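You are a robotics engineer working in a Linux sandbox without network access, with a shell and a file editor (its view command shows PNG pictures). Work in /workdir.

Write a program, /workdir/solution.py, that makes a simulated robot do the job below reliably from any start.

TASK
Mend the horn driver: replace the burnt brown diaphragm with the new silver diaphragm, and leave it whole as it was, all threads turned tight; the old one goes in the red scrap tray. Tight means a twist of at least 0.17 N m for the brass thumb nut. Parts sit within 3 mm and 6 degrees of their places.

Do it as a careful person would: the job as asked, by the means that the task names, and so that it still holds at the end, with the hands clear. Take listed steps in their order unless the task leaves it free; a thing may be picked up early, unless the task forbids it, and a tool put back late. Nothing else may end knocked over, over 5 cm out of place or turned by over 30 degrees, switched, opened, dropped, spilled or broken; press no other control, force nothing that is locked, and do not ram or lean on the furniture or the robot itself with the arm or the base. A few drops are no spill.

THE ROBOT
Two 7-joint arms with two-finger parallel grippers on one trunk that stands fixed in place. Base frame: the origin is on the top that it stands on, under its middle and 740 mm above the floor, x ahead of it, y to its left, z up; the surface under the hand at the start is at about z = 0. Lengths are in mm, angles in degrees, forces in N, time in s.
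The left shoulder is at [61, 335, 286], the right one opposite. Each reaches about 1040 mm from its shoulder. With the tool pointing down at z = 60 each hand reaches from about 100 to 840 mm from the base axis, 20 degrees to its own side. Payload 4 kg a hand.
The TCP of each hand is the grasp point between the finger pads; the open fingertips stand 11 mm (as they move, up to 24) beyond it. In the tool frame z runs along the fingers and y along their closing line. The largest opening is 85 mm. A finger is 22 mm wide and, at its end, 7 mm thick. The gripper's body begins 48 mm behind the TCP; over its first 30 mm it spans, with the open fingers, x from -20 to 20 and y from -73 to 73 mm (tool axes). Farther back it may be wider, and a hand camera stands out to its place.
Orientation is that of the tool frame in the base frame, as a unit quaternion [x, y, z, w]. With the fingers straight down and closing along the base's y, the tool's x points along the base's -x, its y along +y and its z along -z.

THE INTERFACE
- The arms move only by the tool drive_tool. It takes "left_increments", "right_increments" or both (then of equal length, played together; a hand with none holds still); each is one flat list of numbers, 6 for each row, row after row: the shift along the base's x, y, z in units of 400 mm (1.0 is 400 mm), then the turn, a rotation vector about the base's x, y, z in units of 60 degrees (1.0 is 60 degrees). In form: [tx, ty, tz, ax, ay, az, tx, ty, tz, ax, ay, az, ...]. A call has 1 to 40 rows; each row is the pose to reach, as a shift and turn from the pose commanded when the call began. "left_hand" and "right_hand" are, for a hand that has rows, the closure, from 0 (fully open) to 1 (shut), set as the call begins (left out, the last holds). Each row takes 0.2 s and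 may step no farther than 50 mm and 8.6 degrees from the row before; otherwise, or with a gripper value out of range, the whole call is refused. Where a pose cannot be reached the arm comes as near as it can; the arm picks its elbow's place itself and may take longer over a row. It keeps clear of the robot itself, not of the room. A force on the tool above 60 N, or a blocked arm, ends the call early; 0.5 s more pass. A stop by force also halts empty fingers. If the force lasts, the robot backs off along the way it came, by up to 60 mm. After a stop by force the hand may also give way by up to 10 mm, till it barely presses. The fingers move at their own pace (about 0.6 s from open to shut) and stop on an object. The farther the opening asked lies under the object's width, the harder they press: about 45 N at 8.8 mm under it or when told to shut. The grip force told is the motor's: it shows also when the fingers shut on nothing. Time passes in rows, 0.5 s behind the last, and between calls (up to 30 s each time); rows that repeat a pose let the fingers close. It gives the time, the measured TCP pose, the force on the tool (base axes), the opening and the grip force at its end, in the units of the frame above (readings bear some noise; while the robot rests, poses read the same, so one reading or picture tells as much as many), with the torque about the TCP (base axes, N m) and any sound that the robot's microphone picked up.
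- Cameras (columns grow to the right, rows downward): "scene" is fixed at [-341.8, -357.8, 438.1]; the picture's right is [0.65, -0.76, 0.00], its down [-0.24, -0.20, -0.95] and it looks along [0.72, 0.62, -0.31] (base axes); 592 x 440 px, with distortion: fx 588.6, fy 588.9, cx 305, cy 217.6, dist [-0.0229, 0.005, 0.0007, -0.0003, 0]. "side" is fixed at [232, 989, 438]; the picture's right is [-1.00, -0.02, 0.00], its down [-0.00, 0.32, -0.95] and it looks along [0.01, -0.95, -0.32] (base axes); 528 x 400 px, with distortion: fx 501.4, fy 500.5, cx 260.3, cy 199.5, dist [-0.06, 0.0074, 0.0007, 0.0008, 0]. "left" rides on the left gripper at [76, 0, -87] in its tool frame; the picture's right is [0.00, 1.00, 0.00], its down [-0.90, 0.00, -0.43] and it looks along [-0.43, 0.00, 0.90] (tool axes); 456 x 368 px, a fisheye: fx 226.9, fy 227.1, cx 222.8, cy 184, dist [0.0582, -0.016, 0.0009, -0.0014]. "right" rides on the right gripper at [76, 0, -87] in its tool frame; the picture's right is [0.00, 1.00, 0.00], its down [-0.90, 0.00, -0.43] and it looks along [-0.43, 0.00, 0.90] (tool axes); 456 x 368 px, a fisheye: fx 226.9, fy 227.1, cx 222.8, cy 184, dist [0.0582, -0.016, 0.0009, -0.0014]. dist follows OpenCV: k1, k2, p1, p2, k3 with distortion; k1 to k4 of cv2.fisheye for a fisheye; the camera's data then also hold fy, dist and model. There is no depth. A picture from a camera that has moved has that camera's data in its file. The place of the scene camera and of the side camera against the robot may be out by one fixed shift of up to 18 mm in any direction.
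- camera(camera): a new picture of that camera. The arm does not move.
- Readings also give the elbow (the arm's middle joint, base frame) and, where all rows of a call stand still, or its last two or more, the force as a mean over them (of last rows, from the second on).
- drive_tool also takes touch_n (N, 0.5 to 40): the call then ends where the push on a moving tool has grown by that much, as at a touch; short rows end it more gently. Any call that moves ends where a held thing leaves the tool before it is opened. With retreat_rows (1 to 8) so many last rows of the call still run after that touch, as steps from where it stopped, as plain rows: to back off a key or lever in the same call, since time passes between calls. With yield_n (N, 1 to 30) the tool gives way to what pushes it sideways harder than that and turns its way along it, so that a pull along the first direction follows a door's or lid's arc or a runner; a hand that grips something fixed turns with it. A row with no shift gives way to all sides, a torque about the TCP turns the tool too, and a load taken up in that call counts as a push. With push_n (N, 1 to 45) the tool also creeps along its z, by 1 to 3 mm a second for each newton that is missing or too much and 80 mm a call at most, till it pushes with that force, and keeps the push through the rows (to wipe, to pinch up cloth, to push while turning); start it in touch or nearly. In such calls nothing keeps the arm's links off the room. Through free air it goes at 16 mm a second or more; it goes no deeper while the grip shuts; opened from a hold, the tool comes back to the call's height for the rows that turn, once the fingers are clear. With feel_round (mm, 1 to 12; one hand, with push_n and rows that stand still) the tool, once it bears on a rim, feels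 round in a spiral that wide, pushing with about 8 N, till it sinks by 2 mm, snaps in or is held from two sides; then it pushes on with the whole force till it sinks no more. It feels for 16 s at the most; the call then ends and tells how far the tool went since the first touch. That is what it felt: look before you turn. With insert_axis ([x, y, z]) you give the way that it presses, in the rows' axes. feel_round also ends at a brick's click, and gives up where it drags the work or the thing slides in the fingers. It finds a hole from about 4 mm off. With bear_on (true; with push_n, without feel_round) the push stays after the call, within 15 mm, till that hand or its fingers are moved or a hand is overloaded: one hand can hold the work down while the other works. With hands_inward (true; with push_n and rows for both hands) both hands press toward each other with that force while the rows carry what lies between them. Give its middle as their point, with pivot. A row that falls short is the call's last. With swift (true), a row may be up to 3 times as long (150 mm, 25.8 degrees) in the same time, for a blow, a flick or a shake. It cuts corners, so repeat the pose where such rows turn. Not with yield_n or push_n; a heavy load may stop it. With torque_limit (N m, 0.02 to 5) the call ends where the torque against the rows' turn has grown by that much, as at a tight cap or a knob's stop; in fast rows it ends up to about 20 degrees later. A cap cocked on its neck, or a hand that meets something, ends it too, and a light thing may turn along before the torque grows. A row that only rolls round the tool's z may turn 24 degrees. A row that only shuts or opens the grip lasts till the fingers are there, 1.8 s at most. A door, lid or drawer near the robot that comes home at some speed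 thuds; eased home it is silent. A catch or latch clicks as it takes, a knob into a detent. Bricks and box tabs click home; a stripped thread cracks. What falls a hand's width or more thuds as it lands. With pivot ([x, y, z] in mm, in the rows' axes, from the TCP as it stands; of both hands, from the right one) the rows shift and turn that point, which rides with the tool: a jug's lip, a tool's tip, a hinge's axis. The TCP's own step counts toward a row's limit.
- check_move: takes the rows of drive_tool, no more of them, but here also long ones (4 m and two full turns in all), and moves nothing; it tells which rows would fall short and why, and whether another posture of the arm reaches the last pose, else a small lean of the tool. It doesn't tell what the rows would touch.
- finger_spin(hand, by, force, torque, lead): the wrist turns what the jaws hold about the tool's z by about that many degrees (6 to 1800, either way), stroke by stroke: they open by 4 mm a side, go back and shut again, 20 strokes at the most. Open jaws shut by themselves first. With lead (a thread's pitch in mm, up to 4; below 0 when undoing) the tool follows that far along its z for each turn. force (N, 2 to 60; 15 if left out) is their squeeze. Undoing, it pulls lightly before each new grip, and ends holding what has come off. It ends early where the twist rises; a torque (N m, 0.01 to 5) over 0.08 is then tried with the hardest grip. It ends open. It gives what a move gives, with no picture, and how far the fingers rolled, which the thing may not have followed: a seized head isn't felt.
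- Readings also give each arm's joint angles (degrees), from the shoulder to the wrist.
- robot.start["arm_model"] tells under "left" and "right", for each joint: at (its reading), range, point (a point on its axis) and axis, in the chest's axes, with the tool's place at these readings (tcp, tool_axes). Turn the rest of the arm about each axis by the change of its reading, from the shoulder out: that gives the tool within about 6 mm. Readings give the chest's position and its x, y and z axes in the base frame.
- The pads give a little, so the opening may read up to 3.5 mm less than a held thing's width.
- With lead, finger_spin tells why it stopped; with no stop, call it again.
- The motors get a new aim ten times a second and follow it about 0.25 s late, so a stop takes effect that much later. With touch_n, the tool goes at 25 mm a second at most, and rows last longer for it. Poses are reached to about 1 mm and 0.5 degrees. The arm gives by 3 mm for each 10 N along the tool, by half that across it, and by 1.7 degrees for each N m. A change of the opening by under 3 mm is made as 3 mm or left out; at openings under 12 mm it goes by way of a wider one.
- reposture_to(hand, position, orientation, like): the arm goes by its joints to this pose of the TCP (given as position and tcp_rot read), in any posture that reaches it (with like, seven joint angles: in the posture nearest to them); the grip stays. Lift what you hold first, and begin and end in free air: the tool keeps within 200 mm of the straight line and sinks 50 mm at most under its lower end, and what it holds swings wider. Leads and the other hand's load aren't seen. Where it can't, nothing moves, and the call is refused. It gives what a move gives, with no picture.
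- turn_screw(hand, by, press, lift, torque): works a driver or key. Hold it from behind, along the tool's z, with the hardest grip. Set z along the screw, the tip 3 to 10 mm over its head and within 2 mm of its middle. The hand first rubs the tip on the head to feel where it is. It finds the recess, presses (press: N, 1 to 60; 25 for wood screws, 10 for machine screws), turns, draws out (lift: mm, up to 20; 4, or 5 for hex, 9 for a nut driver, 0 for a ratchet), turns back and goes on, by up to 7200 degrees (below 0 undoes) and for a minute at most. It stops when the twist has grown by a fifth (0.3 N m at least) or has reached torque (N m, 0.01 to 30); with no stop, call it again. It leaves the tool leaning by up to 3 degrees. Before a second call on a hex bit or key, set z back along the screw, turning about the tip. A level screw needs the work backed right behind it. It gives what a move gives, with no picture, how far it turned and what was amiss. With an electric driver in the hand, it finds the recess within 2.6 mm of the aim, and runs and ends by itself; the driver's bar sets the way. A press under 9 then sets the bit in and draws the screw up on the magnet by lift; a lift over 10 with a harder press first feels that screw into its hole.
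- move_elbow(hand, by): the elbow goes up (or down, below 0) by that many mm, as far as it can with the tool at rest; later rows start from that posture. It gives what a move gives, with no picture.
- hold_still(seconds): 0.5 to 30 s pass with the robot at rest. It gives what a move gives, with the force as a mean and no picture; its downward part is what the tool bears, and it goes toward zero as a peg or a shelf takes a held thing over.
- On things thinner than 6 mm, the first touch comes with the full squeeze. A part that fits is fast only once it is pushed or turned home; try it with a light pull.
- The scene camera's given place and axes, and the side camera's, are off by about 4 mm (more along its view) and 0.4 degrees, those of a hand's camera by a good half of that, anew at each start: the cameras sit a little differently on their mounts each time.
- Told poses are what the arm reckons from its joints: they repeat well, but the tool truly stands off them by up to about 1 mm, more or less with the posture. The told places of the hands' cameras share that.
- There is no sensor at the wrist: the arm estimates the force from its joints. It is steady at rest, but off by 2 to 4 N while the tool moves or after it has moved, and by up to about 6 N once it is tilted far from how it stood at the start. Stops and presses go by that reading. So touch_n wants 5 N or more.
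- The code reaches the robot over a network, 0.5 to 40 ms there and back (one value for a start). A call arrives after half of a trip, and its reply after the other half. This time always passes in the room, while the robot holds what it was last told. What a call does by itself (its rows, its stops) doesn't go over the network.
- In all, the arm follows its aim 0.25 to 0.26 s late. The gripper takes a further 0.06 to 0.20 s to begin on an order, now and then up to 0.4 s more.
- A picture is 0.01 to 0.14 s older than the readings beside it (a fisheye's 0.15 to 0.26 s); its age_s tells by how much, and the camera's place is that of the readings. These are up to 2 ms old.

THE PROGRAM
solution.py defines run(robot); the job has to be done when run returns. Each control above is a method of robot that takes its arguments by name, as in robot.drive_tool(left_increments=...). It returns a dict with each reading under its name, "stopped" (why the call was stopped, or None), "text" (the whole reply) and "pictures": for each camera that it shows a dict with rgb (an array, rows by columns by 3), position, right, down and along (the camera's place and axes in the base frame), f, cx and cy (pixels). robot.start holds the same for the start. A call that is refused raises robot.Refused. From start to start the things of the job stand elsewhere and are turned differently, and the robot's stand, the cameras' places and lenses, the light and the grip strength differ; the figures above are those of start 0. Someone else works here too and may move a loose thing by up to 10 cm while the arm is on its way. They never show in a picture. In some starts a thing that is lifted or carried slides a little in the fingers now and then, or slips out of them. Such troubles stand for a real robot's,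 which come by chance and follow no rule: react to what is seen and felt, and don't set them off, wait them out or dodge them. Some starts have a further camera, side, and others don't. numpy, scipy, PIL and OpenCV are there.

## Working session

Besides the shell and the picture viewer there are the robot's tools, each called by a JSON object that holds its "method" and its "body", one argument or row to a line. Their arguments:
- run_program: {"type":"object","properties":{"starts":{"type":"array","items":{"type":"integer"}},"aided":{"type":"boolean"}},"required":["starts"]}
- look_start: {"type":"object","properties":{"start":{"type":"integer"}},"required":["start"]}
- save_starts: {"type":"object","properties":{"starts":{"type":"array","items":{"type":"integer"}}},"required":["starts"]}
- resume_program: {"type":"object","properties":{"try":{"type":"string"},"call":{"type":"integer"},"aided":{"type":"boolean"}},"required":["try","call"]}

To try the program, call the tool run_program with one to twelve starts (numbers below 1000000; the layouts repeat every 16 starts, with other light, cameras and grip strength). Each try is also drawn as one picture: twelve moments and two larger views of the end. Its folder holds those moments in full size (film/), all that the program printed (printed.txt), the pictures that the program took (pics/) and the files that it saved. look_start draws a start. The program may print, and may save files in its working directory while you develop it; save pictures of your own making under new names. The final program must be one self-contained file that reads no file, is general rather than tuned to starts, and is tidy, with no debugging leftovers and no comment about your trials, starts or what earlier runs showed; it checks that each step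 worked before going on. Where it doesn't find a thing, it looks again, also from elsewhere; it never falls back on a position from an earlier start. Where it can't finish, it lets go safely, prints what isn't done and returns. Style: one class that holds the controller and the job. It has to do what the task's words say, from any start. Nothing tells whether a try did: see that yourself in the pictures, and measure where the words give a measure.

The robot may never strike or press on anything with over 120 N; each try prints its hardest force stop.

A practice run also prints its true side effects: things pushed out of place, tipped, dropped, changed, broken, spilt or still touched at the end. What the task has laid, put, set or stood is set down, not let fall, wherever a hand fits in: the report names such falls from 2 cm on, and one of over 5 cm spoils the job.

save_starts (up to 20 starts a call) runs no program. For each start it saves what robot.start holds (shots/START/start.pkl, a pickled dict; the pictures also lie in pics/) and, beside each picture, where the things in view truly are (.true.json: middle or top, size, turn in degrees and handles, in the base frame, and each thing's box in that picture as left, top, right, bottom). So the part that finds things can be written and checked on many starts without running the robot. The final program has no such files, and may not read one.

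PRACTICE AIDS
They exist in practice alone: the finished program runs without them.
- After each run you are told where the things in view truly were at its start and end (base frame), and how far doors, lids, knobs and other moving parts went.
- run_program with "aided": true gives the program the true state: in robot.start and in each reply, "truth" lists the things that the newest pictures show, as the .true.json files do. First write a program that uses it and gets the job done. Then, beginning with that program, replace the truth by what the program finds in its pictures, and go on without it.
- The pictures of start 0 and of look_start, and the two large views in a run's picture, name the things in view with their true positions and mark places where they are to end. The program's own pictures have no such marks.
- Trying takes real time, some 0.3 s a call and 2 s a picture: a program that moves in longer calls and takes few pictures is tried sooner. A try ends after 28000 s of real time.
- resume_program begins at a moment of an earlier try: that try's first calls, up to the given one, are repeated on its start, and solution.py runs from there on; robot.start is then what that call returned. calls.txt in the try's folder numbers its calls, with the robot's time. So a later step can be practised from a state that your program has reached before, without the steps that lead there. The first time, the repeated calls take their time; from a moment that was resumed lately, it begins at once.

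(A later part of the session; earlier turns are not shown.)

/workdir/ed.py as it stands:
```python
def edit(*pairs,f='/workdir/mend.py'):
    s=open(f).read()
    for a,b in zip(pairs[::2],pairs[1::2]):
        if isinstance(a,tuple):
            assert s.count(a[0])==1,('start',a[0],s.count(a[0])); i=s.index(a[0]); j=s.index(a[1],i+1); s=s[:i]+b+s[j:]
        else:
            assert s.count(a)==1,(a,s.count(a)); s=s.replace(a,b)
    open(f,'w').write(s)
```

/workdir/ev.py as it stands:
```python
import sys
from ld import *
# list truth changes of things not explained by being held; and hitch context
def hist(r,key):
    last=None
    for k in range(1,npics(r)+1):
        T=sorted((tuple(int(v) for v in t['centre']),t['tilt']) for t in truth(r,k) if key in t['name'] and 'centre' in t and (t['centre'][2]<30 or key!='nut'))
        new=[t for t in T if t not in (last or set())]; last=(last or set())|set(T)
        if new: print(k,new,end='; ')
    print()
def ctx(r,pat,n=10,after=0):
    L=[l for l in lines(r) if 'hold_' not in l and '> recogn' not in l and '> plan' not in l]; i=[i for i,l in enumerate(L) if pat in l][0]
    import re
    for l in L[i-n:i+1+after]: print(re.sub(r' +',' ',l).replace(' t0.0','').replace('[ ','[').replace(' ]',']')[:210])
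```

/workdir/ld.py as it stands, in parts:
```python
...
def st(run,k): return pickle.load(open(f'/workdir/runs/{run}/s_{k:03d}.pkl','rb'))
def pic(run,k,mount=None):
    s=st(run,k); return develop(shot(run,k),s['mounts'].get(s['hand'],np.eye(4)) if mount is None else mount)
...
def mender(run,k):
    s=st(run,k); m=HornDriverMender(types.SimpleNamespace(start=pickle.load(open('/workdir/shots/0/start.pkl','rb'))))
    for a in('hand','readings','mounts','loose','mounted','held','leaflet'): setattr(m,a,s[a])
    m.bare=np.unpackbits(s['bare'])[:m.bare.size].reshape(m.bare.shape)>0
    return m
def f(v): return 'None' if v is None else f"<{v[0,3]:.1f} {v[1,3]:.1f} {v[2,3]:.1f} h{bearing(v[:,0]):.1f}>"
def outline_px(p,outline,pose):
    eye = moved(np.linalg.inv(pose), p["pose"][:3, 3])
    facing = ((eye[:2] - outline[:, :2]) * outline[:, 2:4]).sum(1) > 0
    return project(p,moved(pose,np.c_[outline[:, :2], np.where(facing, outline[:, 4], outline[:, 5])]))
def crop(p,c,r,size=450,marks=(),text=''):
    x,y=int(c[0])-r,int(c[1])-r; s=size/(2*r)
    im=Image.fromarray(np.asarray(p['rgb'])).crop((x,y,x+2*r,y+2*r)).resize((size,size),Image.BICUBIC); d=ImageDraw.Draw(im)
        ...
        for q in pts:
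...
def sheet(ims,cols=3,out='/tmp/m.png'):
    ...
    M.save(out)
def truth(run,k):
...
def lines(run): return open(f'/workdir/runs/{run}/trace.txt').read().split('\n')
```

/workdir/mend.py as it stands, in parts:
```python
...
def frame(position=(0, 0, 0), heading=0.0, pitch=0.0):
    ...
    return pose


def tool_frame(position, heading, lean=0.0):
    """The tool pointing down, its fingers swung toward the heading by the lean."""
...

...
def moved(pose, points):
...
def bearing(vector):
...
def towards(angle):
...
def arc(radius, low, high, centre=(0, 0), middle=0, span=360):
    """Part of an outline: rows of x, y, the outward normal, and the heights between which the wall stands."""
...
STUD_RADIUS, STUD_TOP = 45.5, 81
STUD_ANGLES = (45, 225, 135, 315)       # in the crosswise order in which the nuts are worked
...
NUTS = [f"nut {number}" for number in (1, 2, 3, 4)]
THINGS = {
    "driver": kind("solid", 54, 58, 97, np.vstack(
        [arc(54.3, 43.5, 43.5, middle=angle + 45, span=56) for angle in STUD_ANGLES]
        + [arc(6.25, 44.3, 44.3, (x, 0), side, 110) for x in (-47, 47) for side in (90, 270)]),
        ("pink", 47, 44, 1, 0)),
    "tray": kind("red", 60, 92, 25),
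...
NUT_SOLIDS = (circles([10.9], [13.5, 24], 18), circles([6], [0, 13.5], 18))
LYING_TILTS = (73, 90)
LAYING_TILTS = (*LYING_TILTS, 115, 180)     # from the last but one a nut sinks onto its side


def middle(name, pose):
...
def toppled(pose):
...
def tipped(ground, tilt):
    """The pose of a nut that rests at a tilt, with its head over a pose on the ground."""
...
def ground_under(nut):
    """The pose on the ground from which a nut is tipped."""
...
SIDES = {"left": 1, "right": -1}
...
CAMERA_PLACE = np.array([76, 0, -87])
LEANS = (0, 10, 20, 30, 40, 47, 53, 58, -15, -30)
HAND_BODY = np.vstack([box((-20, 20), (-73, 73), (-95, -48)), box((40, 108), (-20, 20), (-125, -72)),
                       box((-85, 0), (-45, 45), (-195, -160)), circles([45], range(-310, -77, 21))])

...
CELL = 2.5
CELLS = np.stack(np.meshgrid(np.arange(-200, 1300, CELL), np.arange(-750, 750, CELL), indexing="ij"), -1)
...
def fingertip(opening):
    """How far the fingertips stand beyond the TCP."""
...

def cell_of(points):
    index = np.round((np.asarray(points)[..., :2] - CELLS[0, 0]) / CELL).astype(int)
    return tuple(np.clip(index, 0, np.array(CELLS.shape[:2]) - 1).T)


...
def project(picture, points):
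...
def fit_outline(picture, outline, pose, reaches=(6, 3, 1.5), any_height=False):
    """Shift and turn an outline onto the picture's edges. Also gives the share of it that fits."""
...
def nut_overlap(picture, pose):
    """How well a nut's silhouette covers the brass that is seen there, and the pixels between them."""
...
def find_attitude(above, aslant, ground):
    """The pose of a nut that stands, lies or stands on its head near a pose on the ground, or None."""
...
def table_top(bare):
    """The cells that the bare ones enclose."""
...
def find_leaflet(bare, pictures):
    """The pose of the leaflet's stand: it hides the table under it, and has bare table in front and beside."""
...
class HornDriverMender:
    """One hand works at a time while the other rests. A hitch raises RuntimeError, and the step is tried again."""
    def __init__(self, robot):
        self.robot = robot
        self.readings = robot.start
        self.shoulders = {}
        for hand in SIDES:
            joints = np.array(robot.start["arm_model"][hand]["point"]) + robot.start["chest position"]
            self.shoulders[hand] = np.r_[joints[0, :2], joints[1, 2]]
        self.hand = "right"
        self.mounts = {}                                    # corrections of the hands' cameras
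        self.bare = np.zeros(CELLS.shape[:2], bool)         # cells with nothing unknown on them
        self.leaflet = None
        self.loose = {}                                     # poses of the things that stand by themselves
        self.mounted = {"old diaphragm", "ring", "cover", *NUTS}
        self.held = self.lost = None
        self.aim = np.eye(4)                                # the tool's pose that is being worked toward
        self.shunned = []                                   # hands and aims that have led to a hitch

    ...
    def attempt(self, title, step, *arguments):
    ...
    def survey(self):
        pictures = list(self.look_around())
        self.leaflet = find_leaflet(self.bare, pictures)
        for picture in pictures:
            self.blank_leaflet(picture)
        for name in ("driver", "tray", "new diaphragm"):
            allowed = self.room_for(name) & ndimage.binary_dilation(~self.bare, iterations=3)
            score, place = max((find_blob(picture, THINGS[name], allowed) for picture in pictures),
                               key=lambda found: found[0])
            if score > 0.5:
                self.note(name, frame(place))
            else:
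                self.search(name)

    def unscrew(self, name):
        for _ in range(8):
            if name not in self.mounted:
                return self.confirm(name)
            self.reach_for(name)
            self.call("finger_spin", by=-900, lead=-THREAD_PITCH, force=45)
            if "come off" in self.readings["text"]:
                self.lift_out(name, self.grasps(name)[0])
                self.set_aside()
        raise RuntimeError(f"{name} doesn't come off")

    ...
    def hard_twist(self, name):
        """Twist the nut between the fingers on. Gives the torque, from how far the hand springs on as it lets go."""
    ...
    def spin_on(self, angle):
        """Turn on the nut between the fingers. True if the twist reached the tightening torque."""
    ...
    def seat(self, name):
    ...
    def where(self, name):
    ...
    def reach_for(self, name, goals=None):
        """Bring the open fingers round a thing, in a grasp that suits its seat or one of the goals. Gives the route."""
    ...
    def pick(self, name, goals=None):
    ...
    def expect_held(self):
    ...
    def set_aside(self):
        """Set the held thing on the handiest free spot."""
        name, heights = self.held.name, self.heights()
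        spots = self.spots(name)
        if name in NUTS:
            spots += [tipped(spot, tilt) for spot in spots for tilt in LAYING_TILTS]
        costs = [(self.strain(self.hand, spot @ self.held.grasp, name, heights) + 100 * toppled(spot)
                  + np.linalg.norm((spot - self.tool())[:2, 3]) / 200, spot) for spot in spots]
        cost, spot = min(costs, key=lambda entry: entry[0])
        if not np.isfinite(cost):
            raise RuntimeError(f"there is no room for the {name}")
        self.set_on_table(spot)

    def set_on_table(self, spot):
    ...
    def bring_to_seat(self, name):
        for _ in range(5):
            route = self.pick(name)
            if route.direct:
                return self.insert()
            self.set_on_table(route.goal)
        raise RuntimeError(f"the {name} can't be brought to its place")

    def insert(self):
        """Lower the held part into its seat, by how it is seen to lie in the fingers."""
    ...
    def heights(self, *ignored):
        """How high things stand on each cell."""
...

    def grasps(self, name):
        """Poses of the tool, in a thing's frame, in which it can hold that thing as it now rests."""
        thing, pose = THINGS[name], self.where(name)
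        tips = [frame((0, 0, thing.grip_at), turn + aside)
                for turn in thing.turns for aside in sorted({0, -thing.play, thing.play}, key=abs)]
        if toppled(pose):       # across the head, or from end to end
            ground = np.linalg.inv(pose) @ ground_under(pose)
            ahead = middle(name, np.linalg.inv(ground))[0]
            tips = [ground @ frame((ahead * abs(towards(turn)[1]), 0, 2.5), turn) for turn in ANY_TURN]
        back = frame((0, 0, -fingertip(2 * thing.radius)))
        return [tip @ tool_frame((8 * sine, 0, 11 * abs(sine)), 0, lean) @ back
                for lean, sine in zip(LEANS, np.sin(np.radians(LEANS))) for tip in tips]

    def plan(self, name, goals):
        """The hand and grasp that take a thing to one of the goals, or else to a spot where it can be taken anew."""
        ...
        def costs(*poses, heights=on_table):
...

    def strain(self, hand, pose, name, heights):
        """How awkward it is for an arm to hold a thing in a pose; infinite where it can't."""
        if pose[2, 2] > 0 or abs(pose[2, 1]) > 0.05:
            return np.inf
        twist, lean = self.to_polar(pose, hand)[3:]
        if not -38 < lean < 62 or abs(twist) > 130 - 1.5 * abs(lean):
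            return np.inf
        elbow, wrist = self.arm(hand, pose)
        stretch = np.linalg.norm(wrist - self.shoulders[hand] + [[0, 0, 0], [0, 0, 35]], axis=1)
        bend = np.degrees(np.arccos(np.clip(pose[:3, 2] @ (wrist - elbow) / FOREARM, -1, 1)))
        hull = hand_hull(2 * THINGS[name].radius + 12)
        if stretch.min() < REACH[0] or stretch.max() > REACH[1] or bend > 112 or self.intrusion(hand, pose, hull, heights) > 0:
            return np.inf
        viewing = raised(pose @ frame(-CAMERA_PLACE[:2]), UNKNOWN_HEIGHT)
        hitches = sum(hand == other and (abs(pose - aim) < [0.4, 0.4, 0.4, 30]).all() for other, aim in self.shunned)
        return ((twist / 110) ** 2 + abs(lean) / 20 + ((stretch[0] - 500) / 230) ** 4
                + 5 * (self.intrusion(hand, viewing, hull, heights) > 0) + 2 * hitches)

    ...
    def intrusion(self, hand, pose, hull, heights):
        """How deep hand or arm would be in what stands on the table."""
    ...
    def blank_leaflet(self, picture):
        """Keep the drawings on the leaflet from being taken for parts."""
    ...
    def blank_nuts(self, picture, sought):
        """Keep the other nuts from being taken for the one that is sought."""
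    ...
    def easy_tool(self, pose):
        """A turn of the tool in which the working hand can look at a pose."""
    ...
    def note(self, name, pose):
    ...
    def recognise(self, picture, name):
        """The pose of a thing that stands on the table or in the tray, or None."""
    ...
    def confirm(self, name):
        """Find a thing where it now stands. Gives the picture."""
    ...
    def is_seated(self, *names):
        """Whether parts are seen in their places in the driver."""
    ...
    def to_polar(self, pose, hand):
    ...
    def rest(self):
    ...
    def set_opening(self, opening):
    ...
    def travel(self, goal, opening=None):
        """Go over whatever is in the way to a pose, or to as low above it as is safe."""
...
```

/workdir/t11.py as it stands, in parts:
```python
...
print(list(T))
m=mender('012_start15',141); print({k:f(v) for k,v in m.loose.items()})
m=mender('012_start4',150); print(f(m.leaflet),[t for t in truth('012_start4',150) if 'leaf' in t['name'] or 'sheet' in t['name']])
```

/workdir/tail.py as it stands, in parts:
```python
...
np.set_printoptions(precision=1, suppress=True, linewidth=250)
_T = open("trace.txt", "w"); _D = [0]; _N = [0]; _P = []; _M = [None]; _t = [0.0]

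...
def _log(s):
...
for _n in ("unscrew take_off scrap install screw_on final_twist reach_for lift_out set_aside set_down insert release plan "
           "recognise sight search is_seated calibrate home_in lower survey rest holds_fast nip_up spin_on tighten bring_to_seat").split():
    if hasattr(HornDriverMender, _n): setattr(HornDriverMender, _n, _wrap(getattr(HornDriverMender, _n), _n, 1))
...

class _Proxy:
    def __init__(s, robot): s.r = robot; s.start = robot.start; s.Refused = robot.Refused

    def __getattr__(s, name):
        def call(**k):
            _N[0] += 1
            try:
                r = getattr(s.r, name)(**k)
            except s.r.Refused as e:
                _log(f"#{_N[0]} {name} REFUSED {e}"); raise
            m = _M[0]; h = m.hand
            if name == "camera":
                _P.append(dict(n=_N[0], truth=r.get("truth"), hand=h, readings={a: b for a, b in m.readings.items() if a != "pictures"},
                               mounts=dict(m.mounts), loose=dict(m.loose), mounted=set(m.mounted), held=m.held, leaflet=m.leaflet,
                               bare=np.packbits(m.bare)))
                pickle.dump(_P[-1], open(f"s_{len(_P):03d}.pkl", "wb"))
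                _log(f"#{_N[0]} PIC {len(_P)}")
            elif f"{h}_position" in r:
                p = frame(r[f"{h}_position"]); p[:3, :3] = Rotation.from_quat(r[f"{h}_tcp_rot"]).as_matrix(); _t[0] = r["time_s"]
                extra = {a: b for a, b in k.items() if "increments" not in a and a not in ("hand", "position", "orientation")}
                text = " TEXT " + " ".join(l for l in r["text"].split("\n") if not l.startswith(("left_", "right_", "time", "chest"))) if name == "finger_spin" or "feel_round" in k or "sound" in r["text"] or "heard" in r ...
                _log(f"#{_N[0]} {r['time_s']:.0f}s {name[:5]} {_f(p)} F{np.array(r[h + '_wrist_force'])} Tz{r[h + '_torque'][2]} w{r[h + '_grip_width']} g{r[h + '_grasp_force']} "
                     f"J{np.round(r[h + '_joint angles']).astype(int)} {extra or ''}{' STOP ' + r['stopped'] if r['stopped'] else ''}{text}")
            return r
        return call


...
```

```bash
cd /workdir; cat > t13.py <<'E'
from ev import *
import re
r='012_start1'
last=max(k for k in range(38,106) if any('nut' in t['name'] and abs(t['centre'][0]-583)<3 and abs(t['centre'][1]+241)<3 for t in truth(r,k) if 'centre' in t))
print('last upright',last)
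L=lines(r); a=[i for i,l in enumerate(L) if l.endswith(f'PIC {last}')][0]; b=[i for i,l in enumerate(L) if l.endswith('PIC 106')][0]
for l in L[a:b]:
    if 'drive' in l or 'PIC' in l or '> set_' in l or '> lift' in l or '> inse' in l: print(re.sub(r' +',' ',l).split(' F[')[0][:70],end=' |')
print()
# hover checks for loose nuts
ims=[]
for s in (26,1,2,16,22,25):
    r=f'012_start{s}'; L=lines(r); o=[]
    for i,l in enumerate(L):
        if 'PIC' in l and "_hand': 0.6}" in L[i-2] and '= fit' in L[i+1]:
            n=[float(x) for x in re.findall(r'-?\d+\.\d+',L[i+1])]
            o.append((round(n[2]),round(np.hypot(n[0]-n[5],n[1]-n[6]),1),n[-1]))
            if n[2]<1 and len(ims)<8 and (s!=26 or n[-1]<.3) and (s==26 and len(ims)<3 or s!=26 and len([x for x in o if x[0]==0])==1):
                k=int(l.split()[-1]); p=pic(r,k); P=frame(n[:3]); ims.append(crop(p,project(p,moved(P,[0,0,19])),50,300,[outline_px(p,THINGS['nut 1'].outline,P)],f'{s} {k} {n[-1]}'))
    print(s,[(float(x[1]),x[2]) for x in o if x[0]==0 and x[2]<.75][:14])
sheet(ims,4)
E
timeout 100 python3 t13.py
```

```text
last upright 105
 #604 PIC 105 | #605 1735s drive <497.8 -256.3 187.7 h9.8 t6.9> | #606 1737s drive <530.4 -250.3 69.9 h9.4 t0.0> |
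26 [(1.4, 0.54), (1.2, 0.55), (1.4, 0.51), (0.8, 0.66), (0.9, 0.67), (1.2, 0.73), (1.1, 0.58), (1.1, 0.46), (0.8, 0.59), (0.5, 0.24), (1.3, 0.6), (0.4, 0.39), (1.0, 0.39), (3.1, 0.15)]
1 [(0.5, 0.58), (1.2, 0.63), (0.7, 0.66), (1.0, 0.37), (0.8, 0.51), (0.9, 0.49), (1.1, 0.62), (0.9, 0.68), (0.9, 0.67), (1.0, 0.7), (0.1, 0.12), (1.2, 0.67), (0.4, 0.49), (0.8, 0.58)]
2 [(1.0, 0.59), (0.7, 0.58), (0.7, 0.63), (0.6, 0.71), (0.6, 0.54), (1.6, 0.51), (0.9, 0.46), (1.5, 0.47), (2.1, 0.22), (0.9, 0.66), (0.4, 0.59), (0.7, 0.48), (0.9, 0.46), (0.7, 0.17)]
16 [(1.2, 0.58), (1.1, 0.66), (0.7, 0.55), (0.8, 0.66), (0.8, 0.64), (0.4, 0.66), (0.4, 0.54), (0.2, 0.55), (0.4, 0.63), (0.1, 0.41), (1.0, 0.63), (0.4, 0.61), (0.9, 0.58), (0.6, 0.64)]
22 [(0.6, 0.62), (0.6, 0.62), (1.1, 0.64), (1.1, 0.42), (1.2, 0.43), (0.8, 0.43), (1.3, 0.65), (1.1, 0.68), (1.3, 0.58), (1.0, 0.66), (0.8, 0.46), (1.2, 0.59), (0.6, 0.64), (0.7, 0.4)]
25 [(0.7, 0.7), (0.7, 0.71), (0.9, 0.68), (0.9, 0.59), (1.1, 0.57), (1.7, 0.53), (1.0, 0.5), (1.4, 0.67), (1.3, 0.6), (0.3, 0.7), (0.1, 0.71), (1.3, 0.71), (1.9, 0.27), (1.3, 0.64)]
```

View /tmp/m.png

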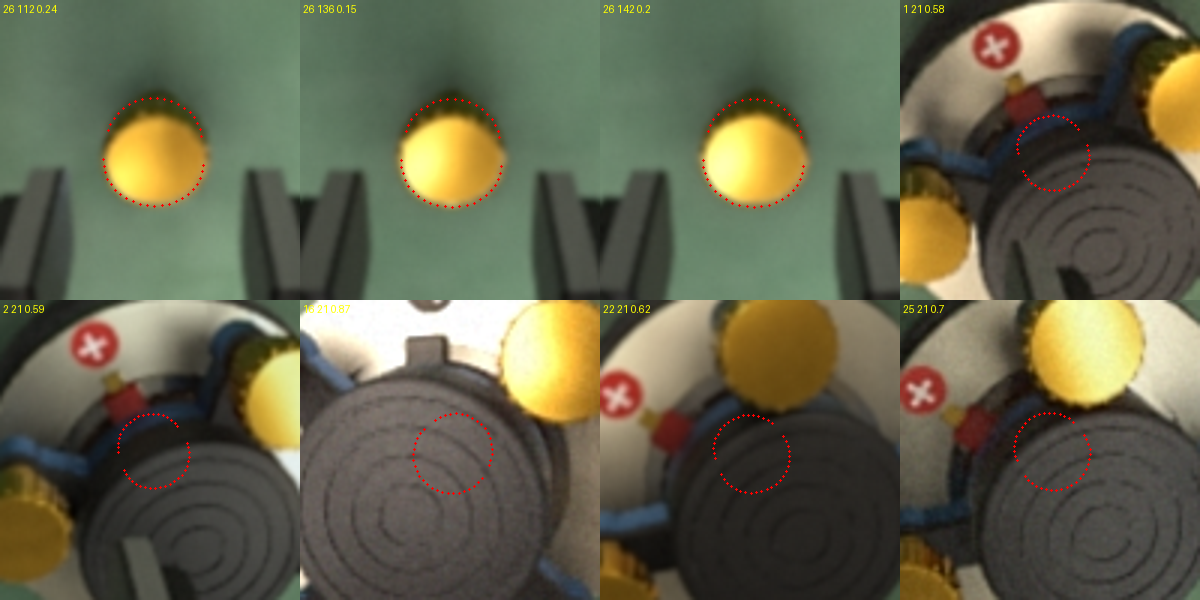

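```bash
cd /workdir; cat > t14.py <<'E'
from ld import *
import re
V={'sil':arc(10.9,13.5,24),'top':arc(10.6,24,24),'both':np.vstack([arc(10.9,13.5,24),arc(10.6,24,24)])}
R={}
for s in (1,2,4,15,16,21,22,23,25,26,28,30):
    r=f'012_start{s}'; L=lines(r)
    for i,l in enumerate(L[:-1]):
        if 'PIC' in l and '= fit' in L[i+1]:
            n=[float(x) for x in re.findall(r'-?\d+\.\d+',L[i+1])]; k=int(l.split()[-1]); S=st(r,k)
            N=[t for t in truth(r,k) if 'nut' in t['name'] and 'centre' in t and np.linalg.norm(np.array(t['centre'])-n[:3]-[0,0,12.5])<7]
            if not N: continue
            D=[t for t in truth(r,k) if t['name'].startswith('horn')]
            bias=S['loose']['driver'][:2,3]-D[0]['centre'][:2] if D else 0
            kind='lift' if 'lift_out' in L[i-2] else 'held' if S['held'] else 'hover'
            if kind=='lift' and n[2]>30: continue
            p=pic(r,k); P=frame(n[:3])
            for v,o in V.items():
                Q,sh=fit_outline(p,o,P); R.setdefault((kind,v),[]).append((np.linalg.norm((Q-P)[:2,3]),sh,np.linalg.norm(Q[:2,3]-bias-N[0]['centre'][:2])))
for k,v in R.items():
    v=np.array(v); print(k,len(v),'move mean/max',v[:,0].mean().round(2),v[:,0].max().round(2),'share min/mean',v[:,1].min().round(2),v[:,1].mean().round(2),'err',v[:,2].mean().round(2),v[:,2].max().round(2))
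E
timeout 300 python3 t14.py
```

```text
('hover', 'sil') 36 move mean/max 0.91 3.98 share min/mean 0.15 0.55 err 1.08 4.53
('hover', 'top') 36 move mean/max 0.62 1.23 share min/mean 0.5 0.78 err 0.57 1.54
('hover', 'both') 36 move mean/max 0.6 1.29 share min/mean 0.59 0.79 err 0.51 1.54
('lift', 'sil') 31 move mean/max 0.61 1.36 share min/mean 0.63 0.81 err 0.65 1.46
('lift', 'top') 31 move mean/max 0.55 1.39 share min/mean 0.62 0.79 err 0.66 1.57
('lift', 'both') 31 move mean/max 0.58 1.41 share min/mean 0.68 0.78 err 0.64 1.47
('held', 'sil') 29 move mean/max 0.45 1.03 share min/mean 0.63 0.79 err 0.75 1.76
('held', 'top') 29 move mean/max 0.51 1.27 share min/mean 0.68 0.82 err 0.74 2.03
('held', 'both') 29 move mean/max 0.46 0.97 share min/mean 0.67 0.79 err 0.73 1.7
```

```bash
cd /workdir; python3 - <<'E'
from ed import edit
edit('''    **{name: kind("brass", 11, 11, 25, arc(10.9, 13.5, 24), None, (*STUD_RADIUS * towards(angle), 71), 15, ANY_TURN)
       for name, angle in zip(NUTS, STUD_ANGLES)},''','''    **{name: thumb_nut(angle) for name, angle in zip(NUTS, STUD_ANGLES)},''',
'''ANY_TURN = tuple(''','''def thumb_nut(angle):
    outline = np.vstack([arc(10.9, 13.5, 24), arc(10.6, 24, 24)])
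    return kind("brass", 11, 11, 25, outline, None, (*STUD_RADIUS * towards(angle), 71), 15, ANY_TURN)


ANY_TURN = tuple(''')
E
cat > t15.py <<'E'
from ld import *
import time
for r,name,a,b in(('012_start4','nut 1',154,155),('012_start15',None,145,146),('012_start30',None,154,155)):
    m=mender(r,b); L=lines(r); i=[i for i,l in enumerate(L) if l.endswith(f'PIC {a}')][0]; name=[l for l in L[:i] if '> sight (nut' in l][-1].split('(')[1][:5]
    pa,pb=pic(r,a),pic(r,b); m.blank_leaflet(pa); m.blank_leaflet(pb); P=m.recognise(pa,name); m.blank_nuts(pb,name)
    m.note(name,find_attitude(pa,pb,frame(P[:3,3],bearing(m.easy_tool(P)[:,0]))))
    print(r,name,middle(name,m.loose[name]))
    for _ in range(4):
        if not toppled(m.loose[name]): break
        t=time.time();R=m.plan(name,[m.seat(name)]); print('  ',R.hand,round(R.cost,1),m.to_polar(m.loose[name]@R.grasp,R.hand).round(),m.to_polar(R.goal@R.grasp,R.hand).round(),f(R.goal),np.degrees(np.arccos(R.goal[2,2])).round(),round(time.time()-t),'s')
        m.note(name,R.goal if abs(R.goal[2,2]+.42)>.05 else tipped(ground_under(R.goal),90)); m.hand=R.hand
r='012_start30'
for k in (83,85,99):
    m=mender(r,k); t=time.time(); print(k,f(m.recognise(pic(r,k),'old diaphragm')),[(t['centre'],t['yaw']) for t in truth(r,k) if 'burnt' in t['name']],round(time.time()-t,2))
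E
timeout 500 python3 t15.py
```

```text
012_start4 nut 1 [374.89  61.54  10.9 ]
   left 8.2 [ 62. 323. 297. -67.  30.] [ 67. 323. 297.  23.  30.] <199.0 -130.0 10.9 h180.0> 90.0 5 s
   left 3.8 [ 75. 477. 336.  15.  -0.] [ 68. 399. 336. -38.  -0.] <217.0 -28.5 10.9 h-120.0> 90.0 5 s
   left 3.6 [ 68. 401. 336.  22.  -0.] [ 68. 400. 336.  -8.  -0.] <207.5 -26.0 10.9 h-90.0> 90.0 5 s
   left 3.6 [ 68. 400. 336.  -8.  -0.] [ 68. 400. 336.  -8.  -0.] <207.5 -26.0 10.9 h-90.0> 90.0 5 s
012_start15 nut 2 [ 573.35 -195.43   10.13]
   right 4.1 [ 15. 530. 336. -68.  -0.] [ 36. 486. 336.  -6.  -0.] <444.3 -40.9 6.5 h-30.0> 73.0 6 s
   right 5.9 [ 20. 576. 297. -50. -30.] [ 43. 548. 258. -13.  43.] <655.0 157.5 0.0 h30.0> 0.0 0 s
012_start30 nut 2 [545.91  45.76  11.5 ]
   left 103.7 [ 30. 563. 336. -30.  -0.] [ 35. 458. 336.  -5.  -0.] <435.0 67.5 24.0 h120.0> 180.0 4 s
   left 8.0 [ 41. 609. 297.  19. -30.] [ 39. 263. 283.  -9.  35.] <420.1 76.1 20.0 h150.0> 115.0 4 s
   left 6.6 [ 34. 620. 297.  -4. -30.] [ 47. 461. 182. -17.  60.] <622.5 -150.0 0.0 h-30.0> 0.0 0 s
83 <615.1 -76.8 0.0 h29.8> [([615.0, -78.0, 8.0], 30.0)] 0.34
85 <614.9 -76.5 0.0 h29.7> [([615.0, -78.0, 8.0], 30.0)] 0.33
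99 <947.4 -54.5 4.0 h-29.8> [([948.0, -55.0, 12.0], 30.0)] 0.28
```

```bash
cd /workdir; python3 - <<'E'
from ed import edit
edit(('    def grasps(self, name):','    def strain('),'''    def costs(self, name, poses, grasps, margin_waived=0):
        """The strain of holding a thing in each of the poses, with each hand, in each of the grasps."""
        on_table = ndimage.minimum_filter(self.heights(name), 1 + 2 * int(margin_waived / CELL))
        on_driver = self.heights(name, "driver")
        square = [grasp[2, 2] < -0.999 and round(bearing(grasp[:, 0])) % 360 in THINGS[name].turns for grasp in grasps]
        return np.array([[[self.strain(hand, pose @ grasp, name, on_driver if pose[2, 3] > 35 else on_table)
                           if fits or pose[2, 3] <= 35 else np.inf for grasp, fits in zip(grasps, square)]
                          for hand in SIDES] for pose in poses])

    def plan(self, name, goals):
        """The hand and grasp that take a thing to one of the goals, or else to a spot where it can be taken anew."""
        start = self.where(name)
        grasps = grasps_of(name, start)
        for margin_waived in np.arange(0, 16, CELL):
            taking = self.costs(name, [start], grasps, margin_waived) + [[0.7 * (hand != self.hand)] for hand in SIDES]
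            if taking.min() < 10:
                break

        def best(places, leaving, direct=False):
            total = taking + leaving
            place, hand, grasp = np.unravel_index(total.argmin(), total.shape)
            return SimpleNamespace(hand=list(SIDES)[hand], grasp=grasps[grasp], goal=places[place], direct=direct,
                                   cost=total.min() + RELAY_COST * (not direct))

        if toppled(start):
            places, onward = self.stages_of_righting(name)
            route = best(places, self.costs(name, places, grasps) + onward)
        else:
            leaving = self.costs(name, goals, grasps)
            route = best(goals, leaving, direct=True)
            if route.cost > 2 * RELAY_COST:
                spots = self.spots(name)
                between = self.costs(name, spots, grasps)
                relay = best(spots, between + (between + leaving.min(0)).min((1, 2), keepdims=True))
                route = relay if relay.cost < route.cost else route
        if not np.isfinite(route.cost):
            raise RuntimeError(f"no hand can take the {name} where it belongs")
        return route

    def stages_of_righting(self, name):
        """Poses in which a toppled nut can be set down, and what it costs from each to get the nut upright."""
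        spots = self.spots(name)
        places, onward = [], np.zeros((0, 1, 1))
        for resting, tilts in SETTLING_TILTS.items():
            cost = np.zeros((len(spots), 1, 1))
            if places:
                starts = [tipped(spot, resting) for spot in spots]
                grasps = [grasp for grasp in grasps_of(name, starts[0]) if abs(grasp[1, 1]) > 0.99]
                leaving = (self.costs(name, places, grasps) + onward).min(0) + RELAY_COST
                cost = (self.costs(name, starts, grasps) + leaving).min((1, 2), keepdims=True)
            for tilt in tilts:
                places += [tipped(spot, tilt) for spot in spots]
                onward = np.concatenate([onward, cost + 1.5 * (tilt != resting)])
        return places, onward

''',
'''LYING_TILTS = (73, 90)
LAYING_TILTS = (*LYING_TILTS, 115, 180)     # from the last but one a nut sinks onto its side
''','''LYING_TILTS = (73, 90)
SETTLING_TILTS = {0: (0, 10), 73: (73,), 90: (90, 115), 180: (180,)}     # where a nut rests: from where it gets there
''',
'''spots += [tipped(spot, tilt) for spot in spots for tilt in LAYING_TILTS]''','''spots = [tipped(spot, tilt) for spot in spots for tilts in SETTLING_TILTS.values() for tilt in tilts]''',
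'''+ 100 * toppled(spot)''','''+ 100 * (1 - spot[2, 2])''',
'''self.grasps(name)[0]''','''grasps_of(name, self.seat(name))[0]''',
'''LEANS = (0, 10, 20, 30, 40, 47, 53, 58, -15, -30)
''','''LEANS = (0, 10, 20, 30, 40, 47, 53, 58, -15, -30)
RELAY_COST = 2                          # of setting a thing down to take it anew, against the strain of poses
''',
'''def cell_of(points):''','''def grasps_of(name, pose):
    """Poses of the tool, in a thing's frame, in which it can hold that thing where it rests."""
    thing = THINGS[name]
    if toppled(pose):       # across the head, or from end to end
        ground = np.linalg.inv(pose) @ ground_under(pose)
        ahead = middle(name, np.linalg.inv(ground))[0]
        tips = [ground @ frame((ahead * abs(towards(turn)[1]), 0, 2.5), turn) for turn in ANY_TURN]
    else:
        tips = [frame((0, 0, thing.grip_at), turn + aside)
                for turn in thing.turns for aside in sorted({0, -thing.play, thing.play}, key=abs)]
    back = frame((0, 0, -fingertip(2 * thing.radius)))
    return [tip @ tool_frame((8 * sine, 0, 11 * abs(sine)), 0, lean) @ back
            for lean, sine in zip(LEANS, np.sin(np.radians(LEANS))) for tip in tips]


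def cell_of(points):''')
E
timeout 500 python3 t15.py; cat t8.py lay.py | head -60
```

```text
012_start4 nut 1 [374.89  61.54  10.9 ]
   left 13.8 [ 62. 323. 297. -67.  30.] [-54. 275. 297.  84.  30.] <369.5 481.5 10.9 h-120.0> 90.0 9 s
   right 7.3 [ 73. 595. 212. -13.  53.] [ 59. 435. 279.   1. -37.] <180.0 -130.0 0.0 h-120.0> 0.0 9 s
012_start15 nut 2 [ 573.35 -195.43   10.13]
   right 8.2 [ 15. 530. 336. -68.  -0.] [ 36. 486. 336.  -6.  -0.] <444.3 -40.9 6.5 h-30.0> 73.0 10 s
   right 5.9 [ 20. 576. 297. -50. -30.] [ 43. 548. 258. -13.  43.] <655.0 157.5 0.0 h30.0> 0.0 10 s
012_start30 nut 2 [545.91  45.76  11.5 ]
   left 15.8 [ 30. 563. 336. -30.  -0.] [ 35. 458. 336.  -5.  -0.] <435.0 67.5 24.0 h120.0> 180.0 8 s
   left 13.8 [ 39. 535. 328.  21. -15.] [ 47. 429. 225. -17.  50.] <557.6 -106.4 20.0 h150.0> 115.0 8 s
   right 7.6 [ 12. 667. 297. -42. -30.] [ 14. 466. 182.  16.  60.] <760.0 -75.0 0.0 h30.0> 0.0 8 s
83 <615.1 -76.8 0.0 h29.8> [([615.0, -78.0, 8.0], 30.0)] 0.31
85 <614.9 -76.5 0.0 h29.7> [([615.0, -78.0, 8.0], 30.0)] 0.32
99 <947.4 -54.5 4.0 h-29.8> [([948.0, -55.0, 12.0], 30.0)] 0.27
import pickle,glob,time,types,lay,os,sys
from mend import *
from t7 import load
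np.set_printoptions(precision=0,suppress=True,linewidth=200)
def state(n):
    m=HornDriverMender(types.SimpleNamespace(start=pickle.load(open(f'shots/{n}/start.pkl','rb'))))
    T=lay.layout(n); f=f'/tmp/bare{n}.npy'
    if not os.path.exists(f):
        d=f'runs/010_start{n+32}'
        if os.path.exists(d): np.save(f,load(d)[1])
        else: np.save(f,(CELLS[...,0]>-30)&(CELLS[...,0]<1250)&(CELLS[...,1]>-380)&(CELLS[...,1]<450))
    m.bare=np.load(f)
    m.leaflet=frame(T['leaflet']['centre'][:2],T['leaflet']['yaw'])
    for nn,tn in(('driver','horn driver magnet'),('tray','red scrap tray'),('new diaphragm','new silver diaphragm')):
        m.note(nn,frame((T[tn].get('centre') or T[tn].get('top'))[:2],T[tn].get('yaw',0)))
    return m
def desc(m,name,r):
    a=m.to_polar(m.where(name)@r.grasp,r.hand);b=m.to_polar(r.goal@r.grasp,r.hand)
    return f"{name[:3]+name[-1]}:{r.hand[0]}{'' if r.direct else '*'} tw{a[3]:.0f}>{b[3]:.0f}"+(f" L{a[4]:.0f}" if abs(a[4])>1 else '')
if __name__=='__main__':
  for n in map(int,sys.argv[1:]) if sys.argv[1:] else range(16):
    m=state(n);out=[];t0=time.time()
    def go(name,goals,mount=False):
        for _ in range(4):
            try: r=m.plan(name,goals())
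            except RuntimeError as e: out.append('!!'+str(e));return
            out.append(desc(m,name,r)+('' if mount and r.direct else str(r.goal[:2,3]))); m.hand=r.hand
            m.mounted.discard(name); m.note(name,r.goal)
            if r.direct:
                if mount: m.loose.pop(name); m.mounted.add(name)
                return
    for name in NUTS+['cover','ring']: go(name,lambda:m.spots(name))
    go('old diaphragm',lambda:[frame((*m.loose["tray"][:2, 3], TRAY_FLOOR), turn) for turn in ANY_TURN])
    for name in ['new diaphragm','ring','cover']+NUTS: go(name,lambda:[m.seat(name)],True)
    print(n,round(time.time()-t0),'s',' | '.join(out),flush=True)
import json,glob
def layout(n):
    T={}
    for s in (n%16,n%16+16):
        for f in glob.glob(f'/workdir/shots/{s}/pics/*.true.json'):
            for t in json.load(open(f))['things']:
                if 'centre' in t or t['name'] not in T: T[t['name']]=t
    return T
```

```bash
cd /workdir; python3 - <<'E'
from ed import edit
edit('''        self.leaflet = None
''','''        self.open_air = ~self.bare                          # cells well away from where a wall may stand
        self.leaflet = None
''',
'''        self.leaflet = find_leaflet(self.bare, pictures)
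''','''        between_the_arms = (CELLS[..., 0] < 250) & (abs(CELLS[..., 1]) < 400)
        self.open_air = ndimage.distance_transform_edt(table_top(self.bare) | between_the_arms) * CELL > 70
        self.leaflet = find_leaflet(self.bare, pictures)
''',
'''        return ((twist / 110) ** 2 + abs(lean) / 20 + ((stretch[0] - 500) / 230) ** 4
                + 5 * (self.intrusion(hand, viewing, hull, heights) > 0) + 2 * hitches)''',
'''        return ((twist / 110) ** 2 + abs(lean) / 20 + ((stretch[0] - 500) / 230) ** 4 + 2 * hitches
                + 5 * (self.intrusion(hand, viewing, hull, heights) > 0) + 20 * (not self.open_air[cell_of(wrist)]))''',
'''                return self.insert()
            self.set_on_table(route.goal)
''','''                return self.insert()
            self.set_on_table(route.goal)
            self.confirm(name)
''')
edit("    m.leaflet=frame","    m.open_air=ndimage.distance_transform_edt(table_top(m.bare)|(CELLS[..., 0] < 250) & (abs(CELLS[..., 1]) < 400))*CELL>70\n    m.leaflet=frame",f='t8.py')
edit("    return m\n","    m.open_air=ndimage.distance_transform_edt(table_top(m.bare)|(CELLS[..., 0] < 250) & (abs(CELLS[..., 1]) < 400))*CELL>70\n    return m\n",f='ld.py')
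E
cat > t16.py <<'E'
from ld import *
ims=[]
for s in (4,21,22,23,16,15,30,28):
    m=mender(f'012_start{s}',80); h=m.heights(); im=np.zeros(h.shape+(3,),np.uint8); im[...,0]=np.clip(h,0,255); im[...,1]=m.open_air*120; im[...,2]=table_top(m.bare)*120
    ims.append(Image.fromarray(im[::-1,::-1]).resize((300,300)))
sheet(ims,4)
E
timeout 100 python3 t16.py; (timeout 500 python3 t15.py > /tmp/a.txt & timeout 500 python3 t8.py 0 3 6 8 11 12 > /tmp/b.txt; wait); cat /tmp/a.txt /tmp/b.txt
```

```text
012_start4 nut 1 [374.89  61.54  10.9 ]
   left 13.8 [ 62. 323. 297. -67.  30.] [-54. 275. 297.  84.  30.] <369.5 481.5 10.9 h-120.0> 90.0 8 s
   right 7.3 [ 73. 595. 212. -13.  53.] [ 59. 435. 279.   1. -37.] <180.0 -130.0 0.0 h-120.0> 0.0 8 s
012_start15 nut 2 [ 573.35 -195.43   10.13]
   right 8.2 [ 15. 530. 336. -68.  -0.] [ 36. 486. 336.  -6.  -0.] <444.3 -40.9 6.5 h-30.0> 73.0 10 s
   right 5.9 [ 20. 576. 297. -50. -30.] [ 43. 548. 258. -13.  43.] <655.0 157.5 0.0 h30.0> 0.0 10 s
012_start30 nut 2 [545.91  45.76  11.5 ]
   left 15.8 [ 30. 563. 336. -30.  -0.] [ 35. 458. 336.  -5.  -0.] <435.0 67.5 24.0 h120.0> 180.0 8 s
   left 13.8 [ 39. 535. 328.  21. -15.] [ 47. 429. 225. -17.  50.] <557.6 -106.4 20.0 h150.0> 115.0 8 s
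   right 7.6 [ 12. 667. 297. -42. -30.] [ 14. 466. 182.  16.  60.] <760.0 -75.0 0.0 h30.0> 0.0 9 s
83 <615.1 -76.8 0.0 h29.8> [([615.0, -78.0, 8.0], 30.0)] 0.36
85 <614.9 -76.5 0.0 h29.7> [([615.0, -78.0, 8.0], 30.0)] 0.39
99 <947.4 -54.5 4.0 h-29.8> [([948.0, -55.0, 12.0], 30.0)] 0.37
0 20 s nut1:r tw-6>-2[322. 160.] | nut2:r tw-12>6[410. 158.] | nut3:r tw-5>-12[250. 245.] | nut4:r tw16>27[248.  40.] | covr:r tw-9>50[170. -20.] | ring:r tw-9>6[ 360. -198.] | oldm:r tw-9>15[379.  -9.] | newm:r* tw-21>76[345. 252.] | newm:r tw-64>-9 | ring:r tw6>-9 | covr:r tw50>-9 | nut1:r tw-2>-6 | nut2:r tw6>-12 | nut3:r tw-12>-5 | nut4:r tw27>16
3 20 s nut1:r tw-2>2[ 470. -110.] | nut2:r tw-8>1[542. -60.] | nut3:r tw-2>-10[470.  10.] | nut4:r tw-9>13[188. 208.] | covr:r tw-5>12[ 562. -165.] | ring:r tw-5>14[170. 108.] | oldm:r tw-5>-13[ 302. -108.] | newm:l tw-30>-94 | ring:r tw14>-5 | covr:r tw12>-5 | nut1:r tw2>-2 | nut2:r tw1>-8 | nut3:r tw-10>-2 | nut4:r tw13>-9
6 22 s nut1:r tw3>6[378. 110.] | nut2:r tw13>-5[315. 222.] | nut3:r tw11>-0[340. 162.] | nut4:r tw7>-13[230. 242.] | covr:r tw-21>9[462. 175.] | ring:r tw-21>54[190. -38.] | oldm:l tw-6>87[  39. -148.] | newm:l* tw6>-28[382. 288.] | newm:r tw-2>69 | ring:r tw54>-21 | covr:r tw9>-21 | nut1:r tw6>3 | nut2:r tw-5>13 | nut3:r tw-0>11 | nut4:r tw-13>7
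8 24 s nut1:r tw-1>-6[430. -60.] | nut2:r tw-4>10[ 492. -175.] | nut3:r tw-6>-10[ 542. -248.] | nut4:r tw2>13[360.  -8.] | covr:r tw28>-3[ 635. -302.] | ring:r tw28>1[ 485. -338.] | oldm:r* tw-62>18[465.  38.] | oldm:r tw-28>2 L20[853. -70.] | newm:l tw83>-4 | ring:r tw1>28 | covr:r tw-3>28 | nut1:r tw-6>-1 | nut2:r tw10>-4 | nut3:r tw-10>-6 | nut4:r tw13>2
11 26 s nut1:r tw-12>3[ 508. -100.] | nut2:r tw14>-8[455. -22.] | nut3:r tw12>12[390.  38.] | nut4:r tw-10>12[ 568. -165.] | covr:r tw16>2[348. 135.] | ring:r tw16>-5[ 548. -285.] | oldm:r* tw-74>-13[465.  52.] | oldm:r tw-19>14 L30[864. -58.] | newm:r tw-1>-74 | ring:r tw-5>16 | covr:r tw2>16 | nut1:r tw3>-12 | nut2:r tw-8>14 | nut3:r tw12>12 | nut4:r tw12>-10
12 24 s nut1:r tw-12>-3[478. -60.] | nut2:r tw-11>-3[ 650. -302.] | nut3:r tw13>-4[ 382. -115.] | nut4:r tw-6>-26[ 458. -135.] | covr:r tw-42>-15[385.  -8.] | ring:r tw-42>-13[ 680. -182.] | oldm:r* tw-42>-3[ 755. -298.] | oldm:r tw-3>-15 L30[ 910. -149.] | newm:r tw57>-42 | ring:r tw-13>-42 | covr:r tw-15>-42 | nut1:r tw-3>-12 | nut2:r tw-3>-11 | nut3:r tw-4>13 | nut4:r tw-26>-6
```

View /tmp/m.png

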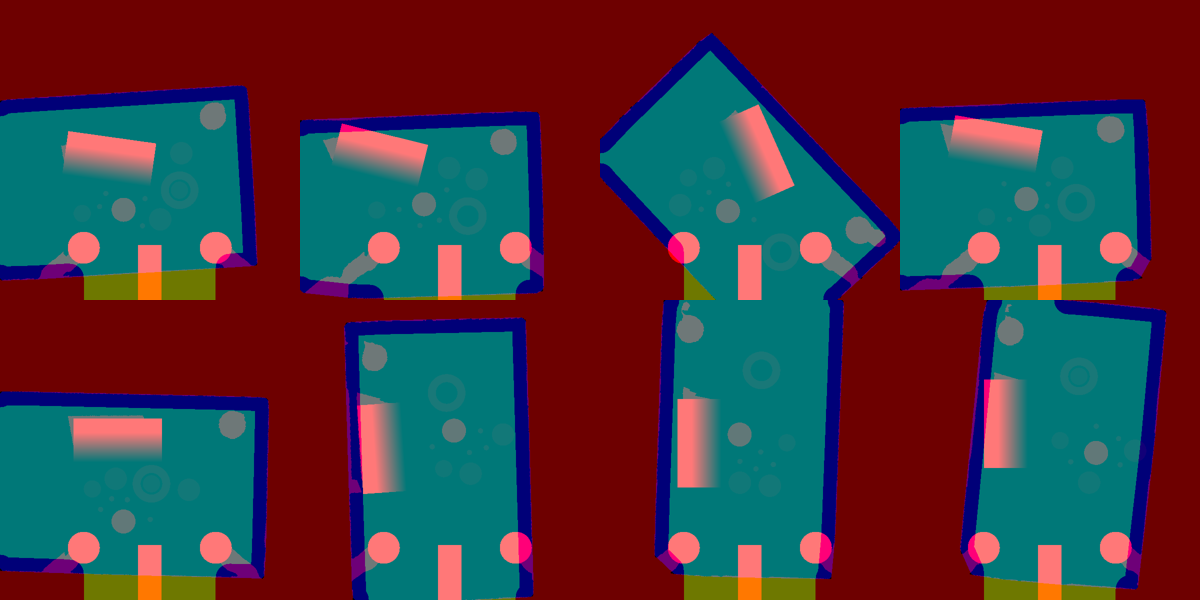

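```bash
cd /workdir; python3 - <<'E'
from ed import edit
edit("holds_fast nip_up spin_on","holds_fast hard_twist spin_on",
'''            _N[0] += 1
''','''            _N[0] += 1
            if _t[0] > _CAP[0]: raise TimeoutError("cap")
''',
"_t = [0.0]","_t = [0.0]; _CAP = [5000]",
'''class _Proxy:''','''_fa = find_attitude


def find_attitude(a, b, g):
    r = _fa(a, b, g)
    _log("= att None" if r is None else f"= att {middle('nut 1', r)} tilt {np.degrees(np.arccos(r[2, 2])):.0f} dir {bearing(r[:, 2]):.0f} {nut_overlap(a, r)[0]:.2f} {nut_overlap(b, r)[0]:.2f}"); return r


class _Proxy:''',f='tail.py')
E
cat > droptest.py <<'E'


def _drop_test(self):
    _CAP[0] = 2600
    rng = np.random.default_rng(int(abs(self.readings["left_position"][0] * 10)))
    for title, step, *a in [("raise", self.raise_hands), ("survey", self.survey), ("un", self.unscrew, "nut 1")]:
        if not self.attempt(title, step, *a): return

    def upright():
        for _ in range(6):
            if not toppled(self.loose["nut 1"]): return
            self.set_on_table(self.pick("nut 1").goal); self.confirm("nut 1")
        raise RuntimeError("not upright")

    def drop(k):
        self.pick("nut 1", lambda: self.spots("nut 1"))
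        d = self.loose["driver"][:2, 3]
        if k == 0: xy = d + 69 * towards(rng.uniform(0, 360))
        elif k == 1:
            u = np.clip(moved(np.linalg.inv(self.leaflet), [*d, 0])[0] + rng.choice([-130, 130]), -180, 180)
            xy = moved(self.leaflet, [u, -125, 0])[:2]
        else: xy = d + 130 * towards(bearing(self.shoulders[self.hand][:2] - d) + rng.uniform(-50, 50))
        self.travel(tool_frame((*xy, 70), bearing(xy - self.shoulders[self.hand][:2]) + rng.uniform(-25, 25), 22))
        self.set_opening(40); self.readings = self.robot.hold_still(seconds=3)
        try: self.expect_held()
        except RuntimeError: pass

    for k in range(3):
        if _t[0] > 1300: break
        self.attempt("drop", drop, k)
        ok = self.attempt("right", upright); print("drop", k, ok, round(_t[0]))
        if not ok: return
    if not self.attempt("screw", self.screw_on, "nut 1"): return
    self.reach_for("nut 1"); print("loose", [round(self.hard_twist("nut 1"), 2) for _ in range(3)])
    for _ in range(5):
        self.reach_for("nut 1")
        if self.spin_on(150): break
    for name in NUTS[:2]:
        self.reach_for(name); print("tight", [round(float(self.hard_twist(name)), 2) for _ in range(3)])
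    print(self.is_seated("cover", *NUTS)); self.rest()


HornDriverMender.run = _drop_test
E
cat mend.py tail.py droptest.py > solution.py; python3 -m pyflakes solution.py 2>&1 | head
```

```text
python3.13: No module named pyflakes
```

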